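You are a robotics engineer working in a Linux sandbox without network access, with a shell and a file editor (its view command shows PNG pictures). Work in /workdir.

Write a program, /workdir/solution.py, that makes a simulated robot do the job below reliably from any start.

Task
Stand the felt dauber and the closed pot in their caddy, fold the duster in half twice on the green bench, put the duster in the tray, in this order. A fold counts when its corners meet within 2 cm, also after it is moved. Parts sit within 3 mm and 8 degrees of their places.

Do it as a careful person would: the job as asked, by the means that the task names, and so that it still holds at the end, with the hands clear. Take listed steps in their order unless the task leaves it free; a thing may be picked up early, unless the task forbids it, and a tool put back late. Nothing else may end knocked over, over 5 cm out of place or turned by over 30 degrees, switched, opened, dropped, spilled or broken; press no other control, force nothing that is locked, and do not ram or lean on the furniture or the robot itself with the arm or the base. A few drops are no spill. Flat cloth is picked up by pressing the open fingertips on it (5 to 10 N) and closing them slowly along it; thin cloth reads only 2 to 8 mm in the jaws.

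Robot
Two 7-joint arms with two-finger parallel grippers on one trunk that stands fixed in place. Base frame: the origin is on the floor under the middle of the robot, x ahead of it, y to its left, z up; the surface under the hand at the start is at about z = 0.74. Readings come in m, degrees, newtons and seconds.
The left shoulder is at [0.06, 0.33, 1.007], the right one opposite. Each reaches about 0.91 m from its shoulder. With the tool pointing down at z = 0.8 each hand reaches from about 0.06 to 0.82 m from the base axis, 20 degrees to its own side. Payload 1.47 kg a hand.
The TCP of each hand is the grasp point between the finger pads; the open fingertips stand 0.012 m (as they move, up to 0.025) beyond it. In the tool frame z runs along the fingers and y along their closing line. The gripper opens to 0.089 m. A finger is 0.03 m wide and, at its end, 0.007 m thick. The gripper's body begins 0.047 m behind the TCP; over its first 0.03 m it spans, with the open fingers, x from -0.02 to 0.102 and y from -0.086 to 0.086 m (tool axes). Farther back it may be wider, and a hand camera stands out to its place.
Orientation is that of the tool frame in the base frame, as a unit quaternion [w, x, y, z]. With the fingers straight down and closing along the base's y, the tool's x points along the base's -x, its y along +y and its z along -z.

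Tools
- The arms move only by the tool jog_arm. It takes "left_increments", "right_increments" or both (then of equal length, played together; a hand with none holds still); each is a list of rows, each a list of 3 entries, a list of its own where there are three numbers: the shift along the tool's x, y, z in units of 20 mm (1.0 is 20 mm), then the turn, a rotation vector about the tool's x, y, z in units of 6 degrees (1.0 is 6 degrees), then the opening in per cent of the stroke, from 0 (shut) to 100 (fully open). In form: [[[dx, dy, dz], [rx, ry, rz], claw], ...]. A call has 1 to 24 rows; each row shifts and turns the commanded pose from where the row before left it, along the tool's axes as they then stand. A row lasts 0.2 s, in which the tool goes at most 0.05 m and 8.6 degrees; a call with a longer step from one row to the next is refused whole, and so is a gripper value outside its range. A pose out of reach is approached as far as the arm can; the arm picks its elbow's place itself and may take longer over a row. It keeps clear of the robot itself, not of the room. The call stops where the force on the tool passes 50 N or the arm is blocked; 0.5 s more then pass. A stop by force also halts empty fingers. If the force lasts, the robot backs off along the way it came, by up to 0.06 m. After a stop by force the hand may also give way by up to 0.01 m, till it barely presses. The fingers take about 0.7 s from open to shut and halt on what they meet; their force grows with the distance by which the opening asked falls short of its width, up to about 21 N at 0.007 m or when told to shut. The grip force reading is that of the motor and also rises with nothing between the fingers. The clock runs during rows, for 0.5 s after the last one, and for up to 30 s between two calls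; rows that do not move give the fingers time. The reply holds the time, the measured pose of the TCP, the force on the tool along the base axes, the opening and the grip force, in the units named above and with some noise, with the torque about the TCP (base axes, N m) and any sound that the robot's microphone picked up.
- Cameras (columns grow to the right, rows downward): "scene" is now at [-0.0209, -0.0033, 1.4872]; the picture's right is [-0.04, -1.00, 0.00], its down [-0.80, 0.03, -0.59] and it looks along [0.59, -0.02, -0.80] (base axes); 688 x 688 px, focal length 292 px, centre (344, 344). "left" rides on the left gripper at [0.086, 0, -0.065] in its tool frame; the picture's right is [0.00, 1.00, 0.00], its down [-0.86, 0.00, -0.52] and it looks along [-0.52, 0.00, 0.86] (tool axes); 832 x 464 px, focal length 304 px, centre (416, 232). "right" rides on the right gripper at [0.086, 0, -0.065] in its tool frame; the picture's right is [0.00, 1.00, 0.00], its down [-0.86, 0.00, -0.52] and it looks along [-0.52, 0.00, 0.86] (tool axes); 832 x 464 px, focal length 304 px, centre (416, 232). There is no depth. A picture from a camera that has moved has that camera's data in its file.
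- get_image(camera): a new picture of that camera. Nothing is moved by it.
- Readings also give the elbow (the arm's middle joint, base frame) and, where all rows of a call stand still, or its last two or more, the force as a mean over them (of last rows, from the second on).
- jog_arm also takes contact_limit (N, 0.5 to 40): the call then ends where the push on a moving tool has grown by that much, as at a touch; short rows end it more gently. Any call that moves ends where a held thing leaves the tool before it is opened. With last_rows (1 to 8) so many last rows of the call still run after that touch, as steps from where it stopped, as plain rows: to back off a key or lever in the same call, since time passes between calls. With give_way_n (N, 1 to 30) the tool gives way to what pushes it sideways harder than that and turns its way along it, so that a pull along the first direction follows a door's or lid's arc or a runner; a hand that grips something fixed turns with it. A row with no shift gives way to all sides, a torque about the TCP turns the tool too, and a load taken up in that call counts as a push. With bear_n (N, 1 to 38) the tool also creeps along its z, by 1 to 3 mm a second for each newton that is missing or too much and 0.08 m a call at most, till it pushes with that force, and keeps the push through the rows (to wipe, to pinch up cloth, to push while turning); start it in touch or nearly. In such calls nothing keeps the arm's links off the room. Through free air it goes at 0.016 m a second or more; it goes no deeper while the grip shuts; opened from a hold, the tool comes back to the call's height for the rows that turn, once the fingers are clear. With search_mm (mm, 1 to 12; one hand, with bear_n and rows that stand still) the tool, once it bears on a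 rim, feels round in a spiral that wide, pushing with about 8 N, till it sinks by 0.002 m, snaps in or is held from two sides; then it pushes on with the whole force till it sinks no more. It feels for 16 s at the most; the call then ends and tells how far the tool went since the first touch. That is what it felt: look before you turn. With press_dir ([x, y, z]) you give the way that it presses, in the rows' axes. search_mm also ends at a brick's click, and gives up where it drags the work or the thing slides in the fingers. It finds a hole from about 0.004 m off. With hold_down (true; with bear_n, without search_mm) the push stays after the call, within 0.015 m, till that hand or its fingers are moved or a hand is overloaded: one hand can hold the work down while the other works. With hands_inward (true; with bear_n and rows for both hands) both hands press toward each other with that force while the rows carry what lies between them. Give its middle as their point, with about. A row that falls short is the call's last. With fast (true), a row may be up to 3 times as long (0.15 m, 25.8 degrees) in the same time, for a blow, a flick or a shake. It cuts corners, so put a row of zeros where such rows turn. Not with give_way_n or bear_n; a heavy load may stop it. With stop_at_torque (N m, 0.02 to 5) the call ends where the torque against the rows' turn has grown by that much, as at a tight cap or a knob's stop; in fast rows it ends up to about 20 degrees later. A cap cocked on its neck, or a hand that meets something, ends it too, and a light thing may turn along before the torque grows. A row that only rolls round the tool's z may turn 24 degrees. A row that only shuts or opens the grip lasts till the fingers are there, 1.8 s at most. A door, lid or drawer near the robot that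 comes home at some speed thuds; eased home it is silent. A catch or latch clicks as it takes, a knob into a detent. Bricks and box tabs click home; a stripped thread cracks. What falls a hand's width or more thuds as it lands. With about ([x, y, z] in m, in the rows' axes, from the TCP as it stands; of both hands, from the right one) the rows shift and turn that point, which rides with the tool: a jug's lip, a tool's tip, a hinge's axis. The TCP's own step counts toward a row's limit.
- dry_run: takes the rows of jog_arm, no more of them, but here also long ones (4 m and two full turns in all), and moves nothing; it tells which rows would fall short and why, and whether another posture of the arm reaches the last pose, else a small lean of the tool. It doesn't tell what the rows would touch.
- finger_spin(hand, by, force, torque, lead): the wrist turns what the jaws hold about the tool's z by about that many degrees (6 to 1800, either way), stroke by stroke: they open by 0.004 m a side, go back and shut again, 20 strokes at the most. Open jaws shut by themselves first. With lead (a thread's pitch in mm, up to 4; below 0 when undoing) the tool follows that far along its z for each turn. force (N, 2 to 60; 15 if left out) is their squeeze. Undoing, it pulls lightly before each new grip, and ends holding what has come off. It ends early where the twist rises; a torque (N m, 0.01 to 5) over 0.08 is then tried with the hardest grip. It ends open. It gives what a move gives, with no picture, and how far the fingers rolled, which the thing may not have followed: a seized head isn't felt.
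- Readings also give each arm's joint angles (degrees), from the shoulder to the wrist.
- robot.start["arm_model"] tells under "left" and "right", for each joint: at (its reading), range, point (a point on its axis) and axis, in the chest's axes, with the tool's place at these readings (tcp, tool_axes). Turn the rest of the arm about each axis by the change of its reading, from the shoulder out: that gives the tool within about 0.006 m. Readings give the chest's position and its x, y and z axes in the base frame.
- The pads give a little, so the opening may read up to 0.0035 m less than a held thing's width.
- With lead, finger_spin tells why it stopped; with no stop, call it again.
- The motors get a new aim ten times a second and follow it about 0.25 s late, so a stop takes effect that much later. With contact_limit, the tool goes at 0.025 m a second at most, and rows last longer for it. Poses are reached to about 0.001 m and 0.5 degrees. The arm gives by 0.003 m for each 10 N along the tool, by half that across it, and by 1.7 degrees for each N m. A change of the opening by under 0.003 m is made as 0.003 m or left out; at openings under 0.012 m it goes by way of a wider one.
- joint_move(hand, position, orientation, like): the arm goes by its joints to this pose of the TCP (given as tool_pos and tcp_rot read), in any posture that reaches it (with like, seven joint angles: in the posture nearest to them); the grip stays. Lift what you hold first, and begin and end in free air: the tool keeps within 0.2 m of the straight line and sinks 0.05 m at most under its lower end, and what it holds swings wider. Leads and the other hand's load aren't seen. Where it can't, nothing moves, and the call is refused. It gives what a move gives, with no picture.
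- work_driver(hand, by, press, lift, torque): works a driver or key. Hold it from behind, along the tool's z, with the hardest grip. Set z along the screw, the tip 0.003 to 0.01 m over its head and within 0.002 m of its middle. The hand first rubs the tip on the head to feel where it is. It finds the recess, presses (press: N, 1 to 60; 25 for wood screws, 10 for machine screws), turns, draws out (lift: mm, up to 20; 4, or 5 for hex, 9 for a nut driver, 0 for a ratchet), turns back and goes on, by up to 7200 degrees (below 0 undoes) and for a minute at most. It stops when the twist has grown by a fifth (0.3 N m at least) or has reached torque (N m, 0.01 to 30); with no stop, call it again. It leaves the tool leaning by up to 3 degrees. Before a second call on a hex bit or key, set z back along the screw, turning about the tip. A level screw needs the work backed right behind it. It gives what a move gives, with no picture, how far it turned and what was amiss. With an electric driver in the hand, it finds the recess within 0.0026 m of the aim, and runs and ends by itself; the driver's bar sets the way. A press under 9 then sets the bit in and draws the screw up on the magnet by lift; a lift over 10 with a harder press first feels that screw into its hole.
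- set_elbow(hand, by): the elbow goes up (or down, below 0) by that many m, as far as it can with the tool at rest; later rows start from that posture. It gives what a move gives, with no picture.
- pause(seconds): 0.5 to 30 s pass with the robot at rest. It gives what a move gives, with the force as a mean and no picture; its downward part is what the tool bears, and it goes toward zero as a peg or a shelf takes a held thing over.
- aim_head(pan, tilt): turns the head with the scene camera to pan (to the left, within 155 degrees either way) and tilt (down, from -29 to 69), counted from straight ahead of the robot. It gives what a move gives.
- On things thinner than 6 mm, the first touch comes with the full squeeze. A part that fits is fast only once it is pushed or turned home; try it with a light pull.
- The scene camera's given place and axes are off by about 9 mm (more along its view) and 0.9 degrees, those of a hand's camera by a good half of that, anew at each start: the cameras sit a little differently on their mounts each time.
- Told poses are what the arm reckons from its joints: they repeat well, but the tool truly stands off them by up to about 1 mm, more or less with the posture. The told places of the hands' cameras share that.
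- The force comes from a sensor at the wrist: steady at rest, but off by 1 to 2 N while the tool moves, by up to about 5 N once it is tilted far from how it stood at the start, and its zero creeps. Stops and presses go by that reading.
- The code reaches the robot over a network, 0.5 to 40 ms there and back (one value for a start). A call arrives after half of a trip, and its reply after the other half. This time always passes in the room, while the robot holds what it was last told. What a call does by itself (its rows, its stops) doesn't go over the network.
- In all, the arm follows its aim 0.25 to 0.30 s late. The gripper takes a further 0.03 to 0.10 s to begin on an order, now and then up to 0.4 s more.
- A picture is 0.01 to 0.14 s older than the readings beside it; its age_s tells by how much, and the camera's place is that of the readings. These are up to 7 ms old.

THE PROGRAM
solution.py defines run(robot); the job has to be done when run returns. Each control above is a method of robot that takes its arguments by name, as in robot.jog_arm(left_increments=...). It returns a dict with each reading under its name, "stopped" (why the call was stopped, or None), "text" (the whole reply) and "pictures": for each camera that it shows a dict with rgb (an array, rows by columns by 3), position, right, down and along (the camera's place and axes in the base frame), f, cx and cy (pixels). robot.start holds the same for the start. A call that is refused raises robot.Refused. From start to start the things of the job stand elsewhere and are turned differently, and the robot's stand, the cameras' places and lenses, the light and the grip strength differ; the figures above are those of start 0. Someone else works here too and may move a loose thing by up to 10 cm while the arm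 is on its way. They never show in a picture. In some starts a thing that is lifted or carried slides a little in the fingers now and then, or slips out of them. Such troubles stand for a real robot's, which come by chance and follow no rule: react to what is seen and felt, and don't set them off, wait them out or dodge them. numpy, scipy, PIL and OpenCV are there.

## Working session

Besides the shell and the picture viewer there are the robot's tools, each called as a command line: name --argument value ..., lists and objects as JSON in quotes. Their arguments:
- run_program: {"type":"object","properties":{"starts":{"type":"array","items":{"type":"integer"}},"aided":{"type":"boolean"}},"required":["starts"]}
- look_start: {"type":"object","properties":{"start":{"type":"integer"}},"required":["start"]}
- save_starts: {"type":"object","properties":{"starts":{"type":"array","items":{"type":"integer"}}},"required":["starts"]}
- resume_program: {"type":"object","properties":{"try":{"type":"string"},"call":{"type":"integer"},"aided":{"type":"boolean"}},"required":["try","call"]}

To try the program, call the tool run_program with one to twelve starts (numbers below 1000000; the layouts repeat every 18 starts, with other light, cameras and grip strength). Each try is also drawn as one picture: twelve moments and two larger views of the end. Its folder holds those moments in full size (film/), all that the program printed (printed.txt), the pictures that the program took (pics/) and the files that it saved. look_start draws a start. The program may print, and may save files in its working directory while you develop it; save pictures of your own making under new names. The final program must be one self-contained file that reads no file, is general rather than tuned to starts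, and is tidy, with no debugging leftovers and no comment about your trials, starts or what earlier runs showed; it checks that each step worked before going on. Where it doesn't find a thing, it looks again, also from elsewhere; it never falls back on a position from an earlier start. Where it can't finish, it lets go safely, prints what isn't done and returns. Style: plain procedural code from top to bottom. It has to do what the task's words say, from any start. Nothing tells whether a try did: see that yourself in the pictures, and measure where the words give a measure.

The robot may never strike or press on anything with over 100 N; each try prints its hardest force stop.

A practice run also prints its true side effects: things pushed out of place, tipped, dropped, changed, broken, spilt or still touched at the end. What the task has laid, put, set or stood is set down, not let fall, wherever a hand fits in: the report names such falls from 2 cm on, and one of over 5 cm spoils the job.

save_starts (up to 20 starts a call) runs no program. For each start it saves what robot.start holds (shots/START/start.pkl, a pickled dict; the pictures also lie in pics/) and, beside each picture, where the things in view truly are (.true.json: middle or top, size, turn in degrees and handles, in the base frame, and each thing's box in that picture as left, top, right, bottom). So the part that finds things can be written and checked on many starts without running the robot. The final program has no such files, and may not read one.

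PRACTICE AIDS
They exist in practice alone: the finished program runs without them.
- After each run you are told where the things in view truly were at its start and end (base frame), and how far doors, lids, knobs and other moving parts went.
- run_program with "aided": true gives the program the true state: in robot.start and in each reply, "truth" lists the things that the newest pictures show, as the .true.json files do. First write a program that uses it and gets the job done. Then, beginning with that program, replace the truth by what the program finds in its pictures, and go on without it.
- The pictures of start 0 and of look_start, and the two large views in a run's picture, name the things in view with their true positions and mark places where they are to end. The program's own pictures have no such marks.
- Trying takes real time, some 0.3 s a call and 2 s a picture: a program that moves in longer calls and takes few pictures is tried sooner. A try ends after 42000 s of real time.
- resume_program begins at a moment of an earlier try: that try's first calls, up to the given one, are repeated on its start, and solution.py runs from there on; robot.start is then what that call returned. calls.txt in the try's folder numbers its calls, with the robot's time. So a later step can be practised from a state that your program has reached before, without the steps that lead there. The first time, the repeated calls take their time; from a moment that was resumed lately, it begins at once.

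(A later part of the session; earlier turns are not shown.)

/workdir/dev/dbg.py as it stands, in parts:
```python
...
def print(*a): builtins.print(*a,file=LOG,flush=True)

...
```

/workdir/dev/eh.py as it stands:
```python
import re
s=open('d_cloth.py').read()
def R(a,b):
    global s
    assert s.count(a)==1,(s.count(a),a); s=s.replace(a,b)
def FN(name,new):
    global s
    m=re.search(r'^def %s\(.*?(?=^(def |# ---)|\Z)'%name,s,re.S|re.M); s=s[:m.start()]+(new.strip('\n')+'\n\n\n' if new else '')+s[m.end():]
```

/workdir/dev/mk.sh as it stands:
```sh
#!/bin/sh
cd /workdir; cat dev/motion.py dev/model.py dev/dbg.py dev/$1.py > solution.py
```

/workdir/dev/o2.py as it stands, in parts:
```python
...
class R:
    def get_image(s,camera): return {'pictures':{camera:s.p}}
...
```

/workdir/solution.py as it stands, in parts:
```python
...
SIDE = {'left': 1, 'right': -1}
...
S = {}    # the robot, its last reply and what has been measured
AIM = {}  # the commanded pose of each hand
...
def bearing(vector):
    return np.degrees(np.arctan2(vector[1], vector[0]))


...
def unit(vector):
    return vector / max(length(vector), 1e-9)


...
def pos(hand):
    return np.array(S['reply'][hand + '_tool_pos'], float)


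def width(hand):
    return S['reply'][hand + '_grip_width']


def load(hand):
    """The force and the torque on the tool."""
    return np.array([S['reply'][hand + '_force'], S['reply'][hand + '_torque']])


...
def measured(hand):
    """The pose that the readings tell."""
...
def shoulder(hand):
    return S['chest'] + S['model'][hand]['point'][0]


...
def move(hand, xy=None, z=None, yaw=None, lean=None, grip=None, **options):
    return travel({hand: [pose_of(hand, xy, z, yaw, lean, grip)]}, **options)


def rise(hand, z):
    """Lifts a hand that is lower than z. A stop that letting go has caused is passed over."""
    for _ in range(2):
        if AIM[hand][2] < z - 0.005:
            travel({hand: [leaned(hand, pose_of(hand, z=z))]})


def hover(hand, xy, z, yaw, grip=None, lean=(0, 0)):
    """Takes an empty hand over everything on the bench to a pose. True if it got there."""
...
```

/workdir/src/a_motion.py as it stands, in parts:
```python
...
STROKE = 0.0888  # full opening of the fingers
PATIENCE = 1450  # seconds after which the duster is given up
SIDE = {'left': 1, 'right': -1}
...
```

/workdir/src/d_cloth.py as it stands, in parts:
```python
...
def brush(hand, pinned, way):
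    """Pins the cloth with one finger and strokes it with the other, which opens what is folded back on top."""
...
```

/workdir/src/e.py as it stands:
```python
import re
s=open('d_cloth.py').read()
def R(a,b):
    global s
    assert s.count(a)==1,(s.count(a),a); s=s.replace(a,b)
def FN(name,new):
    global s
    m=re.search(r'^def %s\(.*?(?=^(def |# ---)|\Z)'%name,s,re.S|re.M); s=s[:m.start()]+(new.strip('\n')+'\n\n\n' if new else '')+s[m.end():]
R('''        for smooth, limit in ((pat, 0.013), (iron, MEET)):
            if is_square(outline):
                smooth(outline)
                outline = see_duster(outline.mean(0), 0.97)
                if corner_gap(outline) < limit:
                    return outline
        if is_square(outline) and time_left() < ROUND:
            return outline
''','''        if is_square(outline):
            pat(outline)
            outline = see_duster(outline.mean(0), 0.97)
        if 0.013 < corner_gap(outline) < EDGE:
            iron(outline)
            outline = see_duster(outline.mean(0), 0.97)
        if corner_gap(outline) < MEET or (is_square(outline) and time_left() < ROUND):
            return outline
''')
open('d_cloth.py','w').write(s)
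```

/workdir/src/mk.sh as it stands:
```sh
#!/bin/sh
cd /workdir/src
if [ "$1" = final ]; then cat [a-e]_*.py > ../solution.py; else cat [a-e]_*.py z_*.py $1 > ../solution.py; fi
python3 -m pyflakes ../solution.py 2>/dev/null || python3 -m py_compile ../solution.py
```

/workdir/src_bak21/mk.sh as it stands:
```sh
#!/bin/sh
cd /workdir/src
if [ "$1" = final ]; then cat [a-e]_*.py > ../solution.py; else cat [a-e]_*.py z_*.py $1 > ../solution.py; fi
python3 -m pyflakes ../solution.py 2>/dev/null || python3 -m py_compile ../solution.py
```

View /workdir/runs/189_start375/film.png

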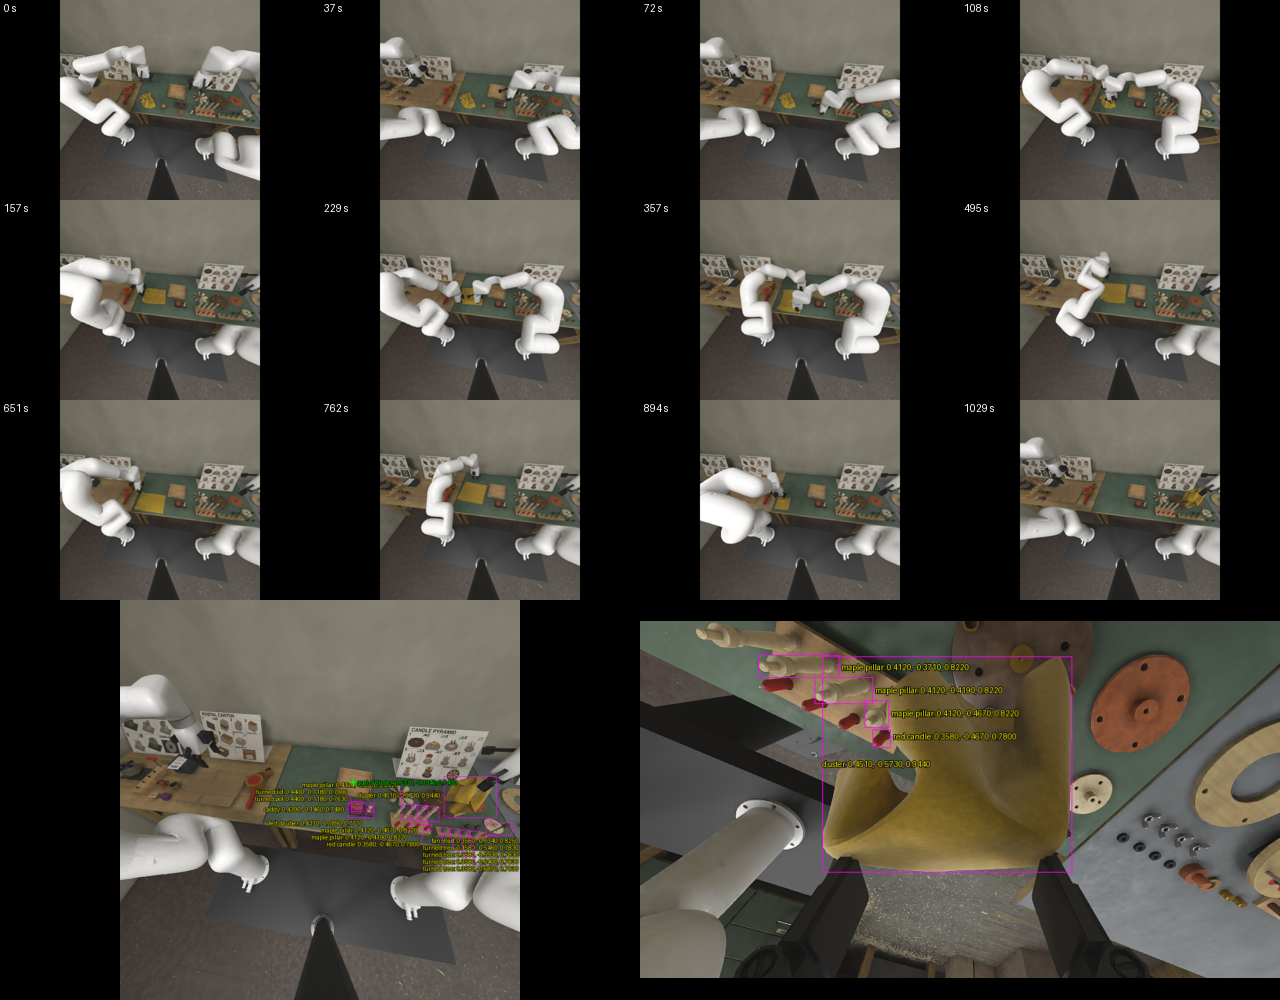

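```bash
cd /workdir/runs; python3 - <<'EOF'
import glob,cv2,numpy as np,json
tiles=[]
def t(f,txt):
    im=cv2.resize(cv2.imread(f),(416,232)); cv2.putText(im,txt,(4,16),0,0.5,(255,255,255),1); tiles.append(im)
for f in sorted(glob.glob('189_start375/pics/*.png'))[-5:]: t(f,'375 '+f.split('/')[-1])
for s in (372,373,374,376,377,378,379):
    fs=sorted(glob.glob(f'189_start{s}/pics/*.png'),key=lambda f:int(f.split('/')[-1].split('_')[0]))
    t(fs[-3],f'{s} '+fs[-3].split('/')[-1])
cv2.imwrite('../dev/v.jpg',np.vstack([np.hstack(tiles[i:i+3]) for i in range(0,12,3)]))
EOF
```

```text
(no output)
```

View /workdir/dev/v.jpg

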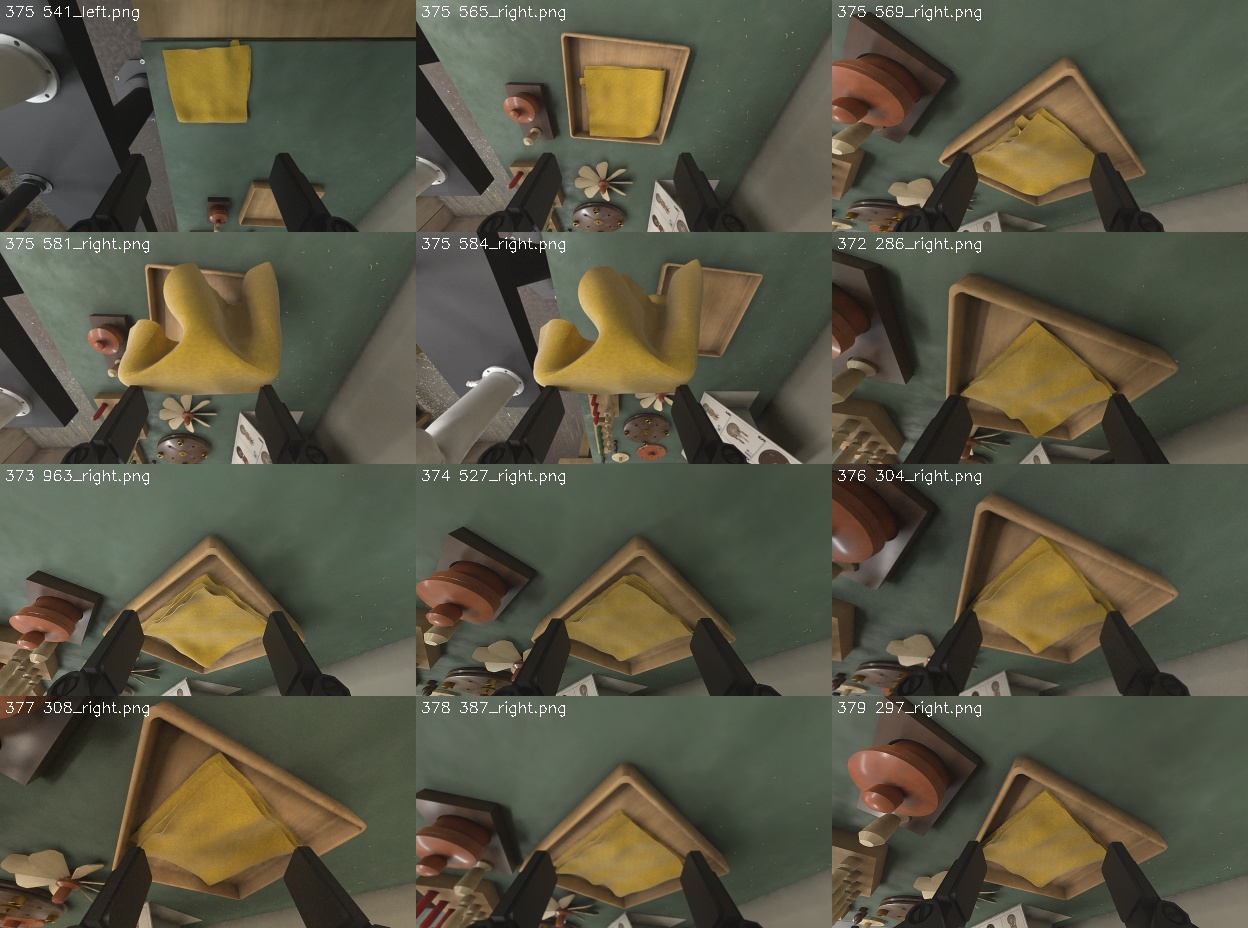

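```bash
cd /workdir; cp solution.py dev/solution_189.py; cp -r src src_bak22; ls dev | head -60; ls runs | grep -v "_start" | tail -5; ls runs | sed 's/_.*//' | uniq -c | tail -12; sed -n 1,19p src/z_dev.py; sed -n 100,109p src/z_dev.py; tail -26 runs/189_start372/calls.txt | tr '\n' '|'
```

```text
al.py
b1.py
b2.py
b3.py
b4.py
b5.py
b6.py
b7.py
b8.py
b9.py
base.py
base_old.py
br.py
br2.py
br3.py
cal1.py
cal2.py
cal3.py
cal4.py
cal5.py
col1.py
common.py
cr.py
cu.py
cv.py
da.py
dbg.py
dd.py
dr.py
dr2.py
ds.pkl
ds.py
ds2.pkl
ds2.py
ds3.pkl
ds3.py
dust0.png
dust1.png
e1.py
e10.py
e11.py
e12.py
e13.py
e14.py
e15.py
e16.py
e17.py
e18.py
e19.py
e2.py
e20.py
e21.py
e3.py
e4.py
e5.py
e6.py
e7.py
e8.py
e9.py
ears.npy
      1 178
      1 179
      1 180
     12 181
     12 182
     12 183
     12 184
     12 185
     12 186
     12 187
     12 188
      8 189


# ================= development hooks
import functools, builtins, traceback, time
LOG = open('log.txt', 'w')
def log(*a): builtins.print('t%.0f' % S['reply']['time'] if 'reply' in S else '', *a, file=LOG, flush=True)
TN = {'dauber': 'felt dauber', 'lying dauber': 'felt dauber', 'pot': 'turned pot', 'lid': 'turned lid'}
TRUE = {}
def _upd(r):
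    t = r.get('truth')
    if isinstance(t, dict): t = t.get('things', t)
    for x in t or []: TRUE[x['name']] = x
def mm(v): return '(' + ' '.join('%.0f' % (1000 * x) for x in v) + ')'
def tpos(name):
    t = TRUE.get(TN.get(name, name))
    return None if t is None else np.array((t.get('centre') or t['top'])[:2])
def tstate(name):
    t = TRUE.get(TN.get(name, name))
    return '' if t is None or 'foot_top_z' not in t else '%s foot %.1f tilt %s' % (mm(t['centre'][:2]), t['foot_top_z'][0] * 1000, t['tilt'])
hook('look', lambda r, h: S.update(lastview={k: r[k] for k in ('at', 'axes')}))
hook('mark_out', lambda r: log('patch', mm(S['patch']), mm(S['corner'])))
_run = run
def run(robot):
    try: _run(Spy(robot))
    except Exception: log(traceback.format_exc()); raise
hook('pinch_layers', lambda r, hands, f: log('HELD' if r else 'UNDO', *['%.1f' % (1000 * width(h)) for h in hands]))
hook('gather', lambda r, hands, *f: log(' gather', *['%s%.1f>%.1f' % (h[0], 1000 * S['glog'][h], 1000 * width(h)) for h in hands]))
hook('corner_gap', lambda r, o: log('GAP %.0f' % (1000 * r)))
hook('is_flat', lambda r, o: cover(o) > 0.96 and S.get('lo') is not o and (S.update(lo=o), log(' ears', r, [(round(bearing(w)), round(1000 * d), bool(u)) for w, d, u in ears(o)], round(S['leeway'], 3))))
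228 406.4 s jog_arm|229 408.0 s jog_arm|230 409.6 s jog_arm|231 411.2 s jog_arm|232 413.8 s jog_arm|233 419.2 s jog_arm|234 423.8 s jog_arm|235 425.2 s jog_arm|236 426.4 s jog_arm|237 427.8 s jog_arm|238 428.8 s jog_arm|239 429.8 s jog_arm|240 431.1 s jog_arm|241 433.0 s joint_move|242 434.4 s jog_arm|243 434.4 s get_image|244 436.4 s jog_arm|245 436.4 s get_image|246 437.4 s jog_arm|247 439.2 s jog_arm|248 439.2 s get_image|249 440.6 s jog_arm|250 440.6 s get_image|251 442.5 s jog_arm|252 444.0 s joint_move|253 445.0 s jog_arm|
```

```bash
cd /workdir/src; cat ../dev/eh.py - > e.py <<'EOF'
R('''    """Pins the cloth with one finger and strokes it with the other, which opens what is folded back on top."""
''','''    """Pins the cloth with one finger and strokes it with the other, which opens what is folded back on top.

    Just over the cloth the fingers narrow again, so that cloth stretched between them is not carried off.
    """
''')
R('''for gap in gaps]}, bear_n=8):
                break
    rise(hand, 0.86)
''','''for gap in gaps]}, bear_n=8):
                break
        rise(hand, AIM[hand][2] + 0.027)
        move(hand, grip=60)
    rise(hand, 0.86)
''')
open('d_cloth.py','w').write(s)
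EOF
python3 e.py; sed -n 43,60p d_cloth.py
python3 - <<'EOF'
import pickle,glob,json,numpy as np
st=pickle.load(open(sorted(glob.glob('/workdir/shots/*/start.pkl'))[0],'rb'))
m=json.dumps(st['arm_model'],default=lambda a:np.asarray(a).tolist())
open('/workdir/dev/t_brush.py','w').write('''

def run(robot):
    S.update(robot=robot, reply=robot.pause(seconds=0.5), model=%s)
    S['chest'] = np.array(S['reply'].get('chest position', [0, 0, 1.007]))
    for hand, side in SIDE.items():
        yaw = bearing(pos(hand) - shoulder(hand)) + side * (S['reply'][hand + '_joint angles'][6] + 170)
        AIM[hand] = np.array([0, 0, 0, yaw, 0, 0, 100.])
        AIM[hand] = measured(hand)
    home = AIM['right'].copy()
    outward = unit(np.array([0.036, -0.097]))
    for k in range(2):
        brush('right', np.array([0.556, -0.226]) + 0.045 * outward, -outward)
        print('opening', width('right'), 'z', pos('right')[2])
        hover('right', home[:2], home[2], home[3], 100, home[4:6])
        t = robot.get_image(camera='right').get('truth')
        if isinstance(t, dict): t = t.get('things', t)
        print([str(x)[:420] for x in t or [] if x['name'] == 'duster'])
'''%m)
EOF
cat [a-e]_*.py ../dev/t_brush.py > ../solution.py; python3 -m py_compile ../solution.py
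```

```text
def see_duster(centre, z=1.12):
    """Looks for the duster, first round centre, till all of it is in view. Its outline, or None."""
    spots = [S['patch'], AT['tray'][:2], AT['caddy'][:2]]
    for _ in range(5):
        hand = 'left' if centre[1] > S['patch'][1] - 0.15 else 'right'
        park(OTHER[hand])
        hover(hand, centre + [0, 0.4 * (z - 0.895)], z, 180 * SIDE[hand] + 90, 100)
        view = S['view'] = look(hand)
        outline = trace_duster(view, centre, BENCH + (0.01 if length(centre - AT['tray'][:2]) < 0.05 else 0.002))
        if outline is None:
            centre, spots, z = spots[0], spots[1:] + spots[:1], 1.12
            continue
        rows = project(view, np.c_[outline, np.full(len(outline), BENCH)])[:, 1]
        if 3 < rows.min() and rows.max() < 320:
            break
        centre, z = (outline.min(0) + outline.max(0)) / 2 + [0, 0.03 if rows.min() <= 3 else -0.03], 1.12
    return outline
```

resume_program --try "189_start372" --call 245 --aided true

```text
start 372: the program crashed; ended at 437 s after 1 calls; force stops 0; side effects: none; picture: runs/190_start372/film.png
truly, at the start (base frame, m): caddy middle [0.362, -0.191, 0.748], turned -90.0 degrees; turned pot middle [0.374, -0.062, 0.759], turned 154.0 degrees; turned lid middle [0.27, -0.208, 0.756], turned 119.0 degrees; felt dauber middle [0.294, -0.285, 0.767], turned 69.0 degrees; duster middle [0.426, 0.143, 0.76], its own corners [[0.452, 0.2, 0.741], [0.522, 0.138, 0.761], [0.326, 0.075, 0.741], [0.396, 0.222, 0.741]], 27% lying open; green bench top [0.54, -0.32, 0.74], turned 180.0 degrees; tray top [0.554, -0.215, 0.745], turned -93.0 degrees; maple pillar middle [0.312, -0.373, 0.822], turned -90.0 degrees; maple pillar middle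 [0.312, -0.421, 0.822], turned -90.0 degrees; maple pillar middle [0.312, -0.469, 0.822], turned -90.0 degrees; red candle middle [0.258, -0.373, 0.78], turned -90.0 degrees; vane wheel middle [0.478, -0.43, 0.763], turned -90.0 degrees; tray middle [0.554, -0.215, 0.755], turned -93.0 degrees; red candle middle [0.258, -0.421, 0.78], turned -90.0 degrees; maple pillar middle [0.312, -0.517, 0.822], turned -90.0 degrees; pillar rack middle [0.285, -0.445, 0.752], turned -90.0 degrees
truly, at the end (base frame, m): caddy middle [0.362, -0.191, 0.748], turned -90.0 degrees; turned pot middle [0.363, -0.163, 0.763], turned 154.0 degrees; turned lid middle [0.363, -0.163, 0.79], turned 120.0 degrees; felt dauber middle [0.363, -0.234, 0.771], turned 69.0 degrees; duster middle [0.556, -0.226, 0.748], its own corners [[0.527, -0.131, 0.751], [0.519, -0.13, 0.746], [0.517, -0.131, 0.748], [0.518, -0.125, 0.749]], 25% lying open; green bench top [0.54, -0.32, 0.74], turned 180.0 degrees; tray top [0.554, -0.215, 0.745], turned -93.0 degrees; tray middle [0.554, -0.215, 0.755], turned -93.0 degrees; vane wheel middle [0.478, -0.43, 0.763], turned -90.0 degrees; red tape gun middle [0.404, 0.45, 0.769], turned 0.0 degrees; maple pillar middle [0.312, -0.373, 0.822], turned -90.0 degrees; postal carton right wall middle [0.38, 0.62, 0.744], turned to 2.0 degrees (shut 90.0, open 0.0); postal carton back wall middle [0.38, 0.65, 0.751], turned to 178.0 degrees (shut 90.0, open 0.0); postal carton back top flap middle [0.469, 0.65, 0.751], turned to 0.0 degrees (shut 90.0, open 0.0); postal carton right bottom flap middle [0.295, 0.62, 0.744], turned to -0.0 degrees (shut 90.0, open 0.0); postal carton back bottom flap middle [0.291, 0.65, 0.751], turned to 0.0 degrees (shut 90.0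, open 0.0)
truly, parts that move: postal carton right wall turns from 90 (shut) to 0 (open) degrees: 2 at the start, 2 to 2 on the way, 2 at the end; postal carton back wall turns from 90 (shut) to 0 (open) degrees: 178 at the start, 178 to 178 on the way, 178 at the end; postal carton back top flap turns from 90 (shut) to 0 (open) degrees: 0 at the start, 0 to 0 on the way, 0 at the end; postal carton right bottom flap turns from 90 (shut) to 0 (open) degrees: -0 at the start, -0 to -0 on the way, -0 at the end; postal carton back bottom flap turns from 90 (shut) to 0 (open) degrees: 0 at the start, 0 to 0 on the way, 0 at the end; postal carton left wall turns from 90 (shut) to 0 (open) degrees: 2 at the start, 2 to 2 on the way, 2 at the end; postal carton left top flap turns from 90 (shut) to 0 (open) degrees: 0 at the start, 0 to 0 on the way, 0 at the end; postal carton front bottom flap turns from 90 (shut) to 0 (open) degrees: 0 at the start, 0 to 0 on the way, 0 at the end
all last):
  File "<frozen runpy>", line 203, in _run_module_as_main
  File "<frozen runpy>", line 88, in _run_code
  File "solution.py", line 1321, in run
    S.update(robot=robot, reply=robot.pause(seconds=0.5), model={"left": {"at": [43.25, -16.51, -6.2, 115.6, -1.78, 80.83, -142.42], "range": [[-175.0, 175.0], [-116.0, 118.0], [-175.0, 175.0], [-3.0, 181.0], [-175.0, 175.0], [-95.0, 178.0], [-175.0, 175.0]], "point": [[0.06, 0.33, 0.0], [0.06, 0.33, 0.0], [-0.0006, 0.3871, 0.2809], [0.0397, 0.3569, 0.2958], [0.3189, 0.145, 0.3176], [0.3189, 0.145, 0.3176], [0.3791, 0.0987, 0.2206]], "axis": [[0.0, 0.0, -1.0], [0.6852, 0.7284, 0.0], [0.207, -0.1947, -0.9588], [0.6058, 0.795, -0.0307], [-0.7823, 0.6022, 0.1595], [0.61, 0.7924, -0.0001], [0.0002, 0.0, 1.0]], "slides": [false, false, false,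 false, false, false, false], "tcp": [0.379, 0.0987, 0.0708], "tool_axes": [[-1.0, 0.0002, 0.0002], [0.0002, 1.0, 0.0], [-0.0002, 0.0, -1.0]]}, "right": {"at": [74.18, -41.5, -42.4, 125.53, -26.58, 87.83, -139.08], "range": [[-175.0, 175.0], [-116.0, 118.0], [-175.0, 175.0], [-3.0, 181.0], [-175.0, 175.0], [-95.0, 178.0], [-175.0, 175.0]], "point": [[0.06, -0.33, 0.0], [0.06, -0.33, 0.0], [0.0071, -0.5168, 0.2194], [0.049, -0.4985, 0.2451], [0.3325, -0.2991, 0.3017], [0.3325, -0.2991, 0.3017], [0.39, -0.2493, 0.2048]], "axis": [[0.0, 0.0, 1.0], [-0.9621, 0.2727, 0.0], [-0.1807, -0.6375, 0.7489], [-0.5728, 0.6872, 0.4468], [0.7556, 0.6539, -0.0371], [-0.6544, 0.7561, -0.0004], [0.0008, 0.0002, -1.0]], "slides": [false, false, false, false, false, false, false], "tcp": [0.3901, -0.2493, 0.055], "tool_axes": [[-1.0, 0.0008, -0.0008], [0.0008, 1.0, 0.0002], [0.0008, 0.0002, -1.0]]}})
                                                                                                                                                                                                                                                                                                                                                                                                                                                                                                                                                                                                                                                 ^^^^^
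NameError: name 'false' is not defined. Did you mean: 'False'?
```

```bash
cd /workdir/src; sed -i 's/false/False/g' ../dev/t_brush.py; cat [a-e]_*.py ../dev/t_brush.py > ../solution.py; python3 -m py_compile ../solution.py
```

```text
(no output)
```

resume_program --try "189_start372" --call 245 --aided true

```text
start 372: the program ran to its end; ended at 484 s after 29 calls; force stops 0; side effects: none; picture: runs/191_start372/film.png
truly, at the start (base frame, m): caddy middle [0.362, -0.191, 0.748], turned -90.0 degrees; turned pot middle [0.374, -0.062, 0.759], turned 154.0 degrees; turned lid middle [0.27, -0.208, 0.756], turned 119.0 degrees; felt dauber middle [0.294, -0.285, 0.767], turned 69.0 degrees; duster middle [0.426, 0.143, 0.76], its own corners [[0.452, 0.2, 0.741], [0.522, 0.138, 0.761], [0.326, 0.075, 0.741], [0.396, 0.222, 0.741]], 27% lying open; green bench top [0.54, -0.32, 0.74], turned 180.0 degrees; tray top [0.554, -0.215, 0.745], turned -93.0 degrees; maple pillar middle [0.312, -0.373, 0.822], turned -90.0 degrees; maple pillar middle [0.312, -0.421, 0.822], turned -90.0 degrees; maple pillar middle [0.312, -0.469, 0.822], turned -90.0 degrees; red candle middle [0.258, -0.373, 0.78], turned -90.0 degrees; vane wheel middle [0.478, -0.43, 0.763], turned -90.0 degrees; tray middle [0.554, -0.215, 0.755], turned -93.0 degrees; red candle middle [0.258, -0.421, 0.78], turned -90.0 degrees; maple pillar middle [0.312, -0.517, 0.822], turned -90.0 degrees; pillar rack middle [0.285, -0.445, 0.752], turned -90.0 degrees
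truly, at the end (base frame, m): caddy middle [0.362, -0.191, 0.748], turned -90.0 degrees; turned pot middle [0.363, -0.163, 0.763], turned 154.0 degrees; turned lid middle [0.363, -0.163, 0.79], turned 120.0 degrees; felt dauber middle [0.363, -0.234, 0.771], turned 69.0 degrees; duster middle [0.552, -0.214, 0.748], its own corners [[0.522, -0.114, 0.752], [0.514, -0.118, 0.746], [0.513, -0.119, 0.748], [0.513, -0.113, 0.749]], 26% lying open; green bench top [0.54, -0.32, 0.74], turned 180.0 degrees; tray top [0.554, -0.215, 0.745], turned -93.0 degrees; tray middle [0.554, -0.215, 0.755], turned -93.0 degrees; vane wheel middle [0.478, -0.43, 0.763], turned -90.0 degrees; red tape gun middle [0.404, 0.45, 0.769], turned 0.0 degrees; maple pillar middle [0.312, -0.373, 0.822], turned -90.0 degrees; postal carton right wall middle [0.38, 0.62, 0.744], turned to 2.0 degrees (shut 90.0, open 0.0); postal carton back wall middle [0.38, 0.65, 0.751], turned to 178.0 degrees (shut 90.0, open 0.0); postal carton back top flap middle [0.469, 0.65, 0.751], turned to 0.0 degrees (shut 90.0, open 0.0); postal carton right bottom flap middle [0.295, 0.62, 0.744], turned to -0.0 degrees (shut 90.0, open 0.0); postal carton back bottom flap middle [0.291, 0.65, 0.751], turned to 0.0 degrees (shut 90.0, open 0.0)
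truly, parts that move: postal carton right wall turns from 90 (shut) to 0 (open) degrees: 2 at the start, 2 to 2 on the way, 2 at the end; postal carton back wall turns from 90 (shut) to 0 (open) degrees: 178 at the start, 178 to 178 on the way, 178 at the end; postal carton back top flap turns from 90 (shut) to 0 (open) degrees: 0 at the start, 0 to 0 on the way, 0 at the end; postal carton right bottom flap turns from 90 (shut) to 0 (open) degrees: -0 at the start, -0 to -0 on the way, -0 at the end; postal carton back bottom flap turns from 90 (shut) to 0 (open) degrees: 0 at the start, 0 to 0 on the way, 0 at the end
opening 0.0535 z 0.8595
["{'name': 'duster', 'centre': [0.553, -0.218, 0.748], 'corners': [[0.586, -0.316, 0.765], [0.655, -0.182, 0.746], [0.514, -0.116, 0.749], [0.453, -0.265, 0.746]], 'top_z': 0.765, 'own_corners': [[0.523, -0.119, 0.752], [0.515, -0.121, 0.746], [0.514, -0.123, 0.748], [0.514, -0.116, 0.749]], 'lies_open': 0.26}"]
opening 0.0535 z 0.8595
["{'name': 'duster', 'centre': [0.552, -0.214, 0.748], 'corners': [[0.587, -0.316, 0.762], [0.654, -0.178, 0.746], [0.513, -0.113, 0.749], [0.453, -0.262, 0.746]], 'top_z': 0.762, 'own_corners': [[0.522, -0.114, 0.752], [0.514, -0.118, 0.746], [0.513, -0.119, 0.748], [0.513, -0.113, 0.749]], 'lies_open': 0.26}"]
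```

```bash
cd /workdir/src; sed -i 's/^PATIENCE = 1450/PATIENCE = 3000/' a_motion.py; sh mk.sh final; cd ..; diff dev/solution_189.py solution.py; python3 -c "
import runpy; g=runpy.run_path('solution.py'); print(callable(g['run']))"; grep -c "^def run" solution.py; grep -n -i "hook\|open(\|print(\|truth\|pickle\|debug\|trial" solution.py; python3 - <<'EOF'
import re
s=open('/workdir/solution.py').read()
print([n for n in re.findall(r'^def (\w+)',s,re.M) if len(re.findall(r'\b%s\b'%n,s))<2])
EOF
tail -14 solution.py
```

```text
16c16
< PATIENCE = 1450  # seconds after which the duster is given up
---
> PATIENCE = 3000  # seconds after which the duster is given up
899c899,902
<     """Pins the cloth with one finger and strokes it with the other, which opens what is folded back on top."""
---
>     """Pins the cloth with one finger and strokes it with the other, which opens what is folded back on top.
> 
>     Just over the cloth the fingers narrow again, so that cloth stretched between them is not carried off.
>     """
906a910,911
>         rise(hand, AIM[hand][2] + 0.027)
>         move(hand, grip=60)
True
1
400:            trial = place.copy()
401:            trial[free] += x[:-1]
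402:            return np.r_[weight * (((project(view, placed(points, trial)) - seen) * normals).sum(1) + x[-1]), 2 * x[-1], 0.01 * x[:-1]]
429:        trials = [np.r_[spot[:2] + [dx, dy], foot, turn] for turn in range(0, max(period, 1), 15) for dx in shifts for dy in shifts]
430:        place = fit(view, name, fit(view, name, max(trials, key=lambda t: match(view, name, t))))
1317:    print(f'Not done: {left_over}.' if left_over else 'Done.')
[]
    release([hand], 100)


def run(robot):
    begin(robot)
    try:
        left_over = do_job()
    except robot.Refused as refusal:
        left_over = f'the job was broken off, since the robot refused a move ({refusal})'
        for hand in SIDE:
            set_down(hand)
    for hand in SIDE:
        park(hand)
    print(f'Not done: {left_over}.' if left_over else 'Done.')
```

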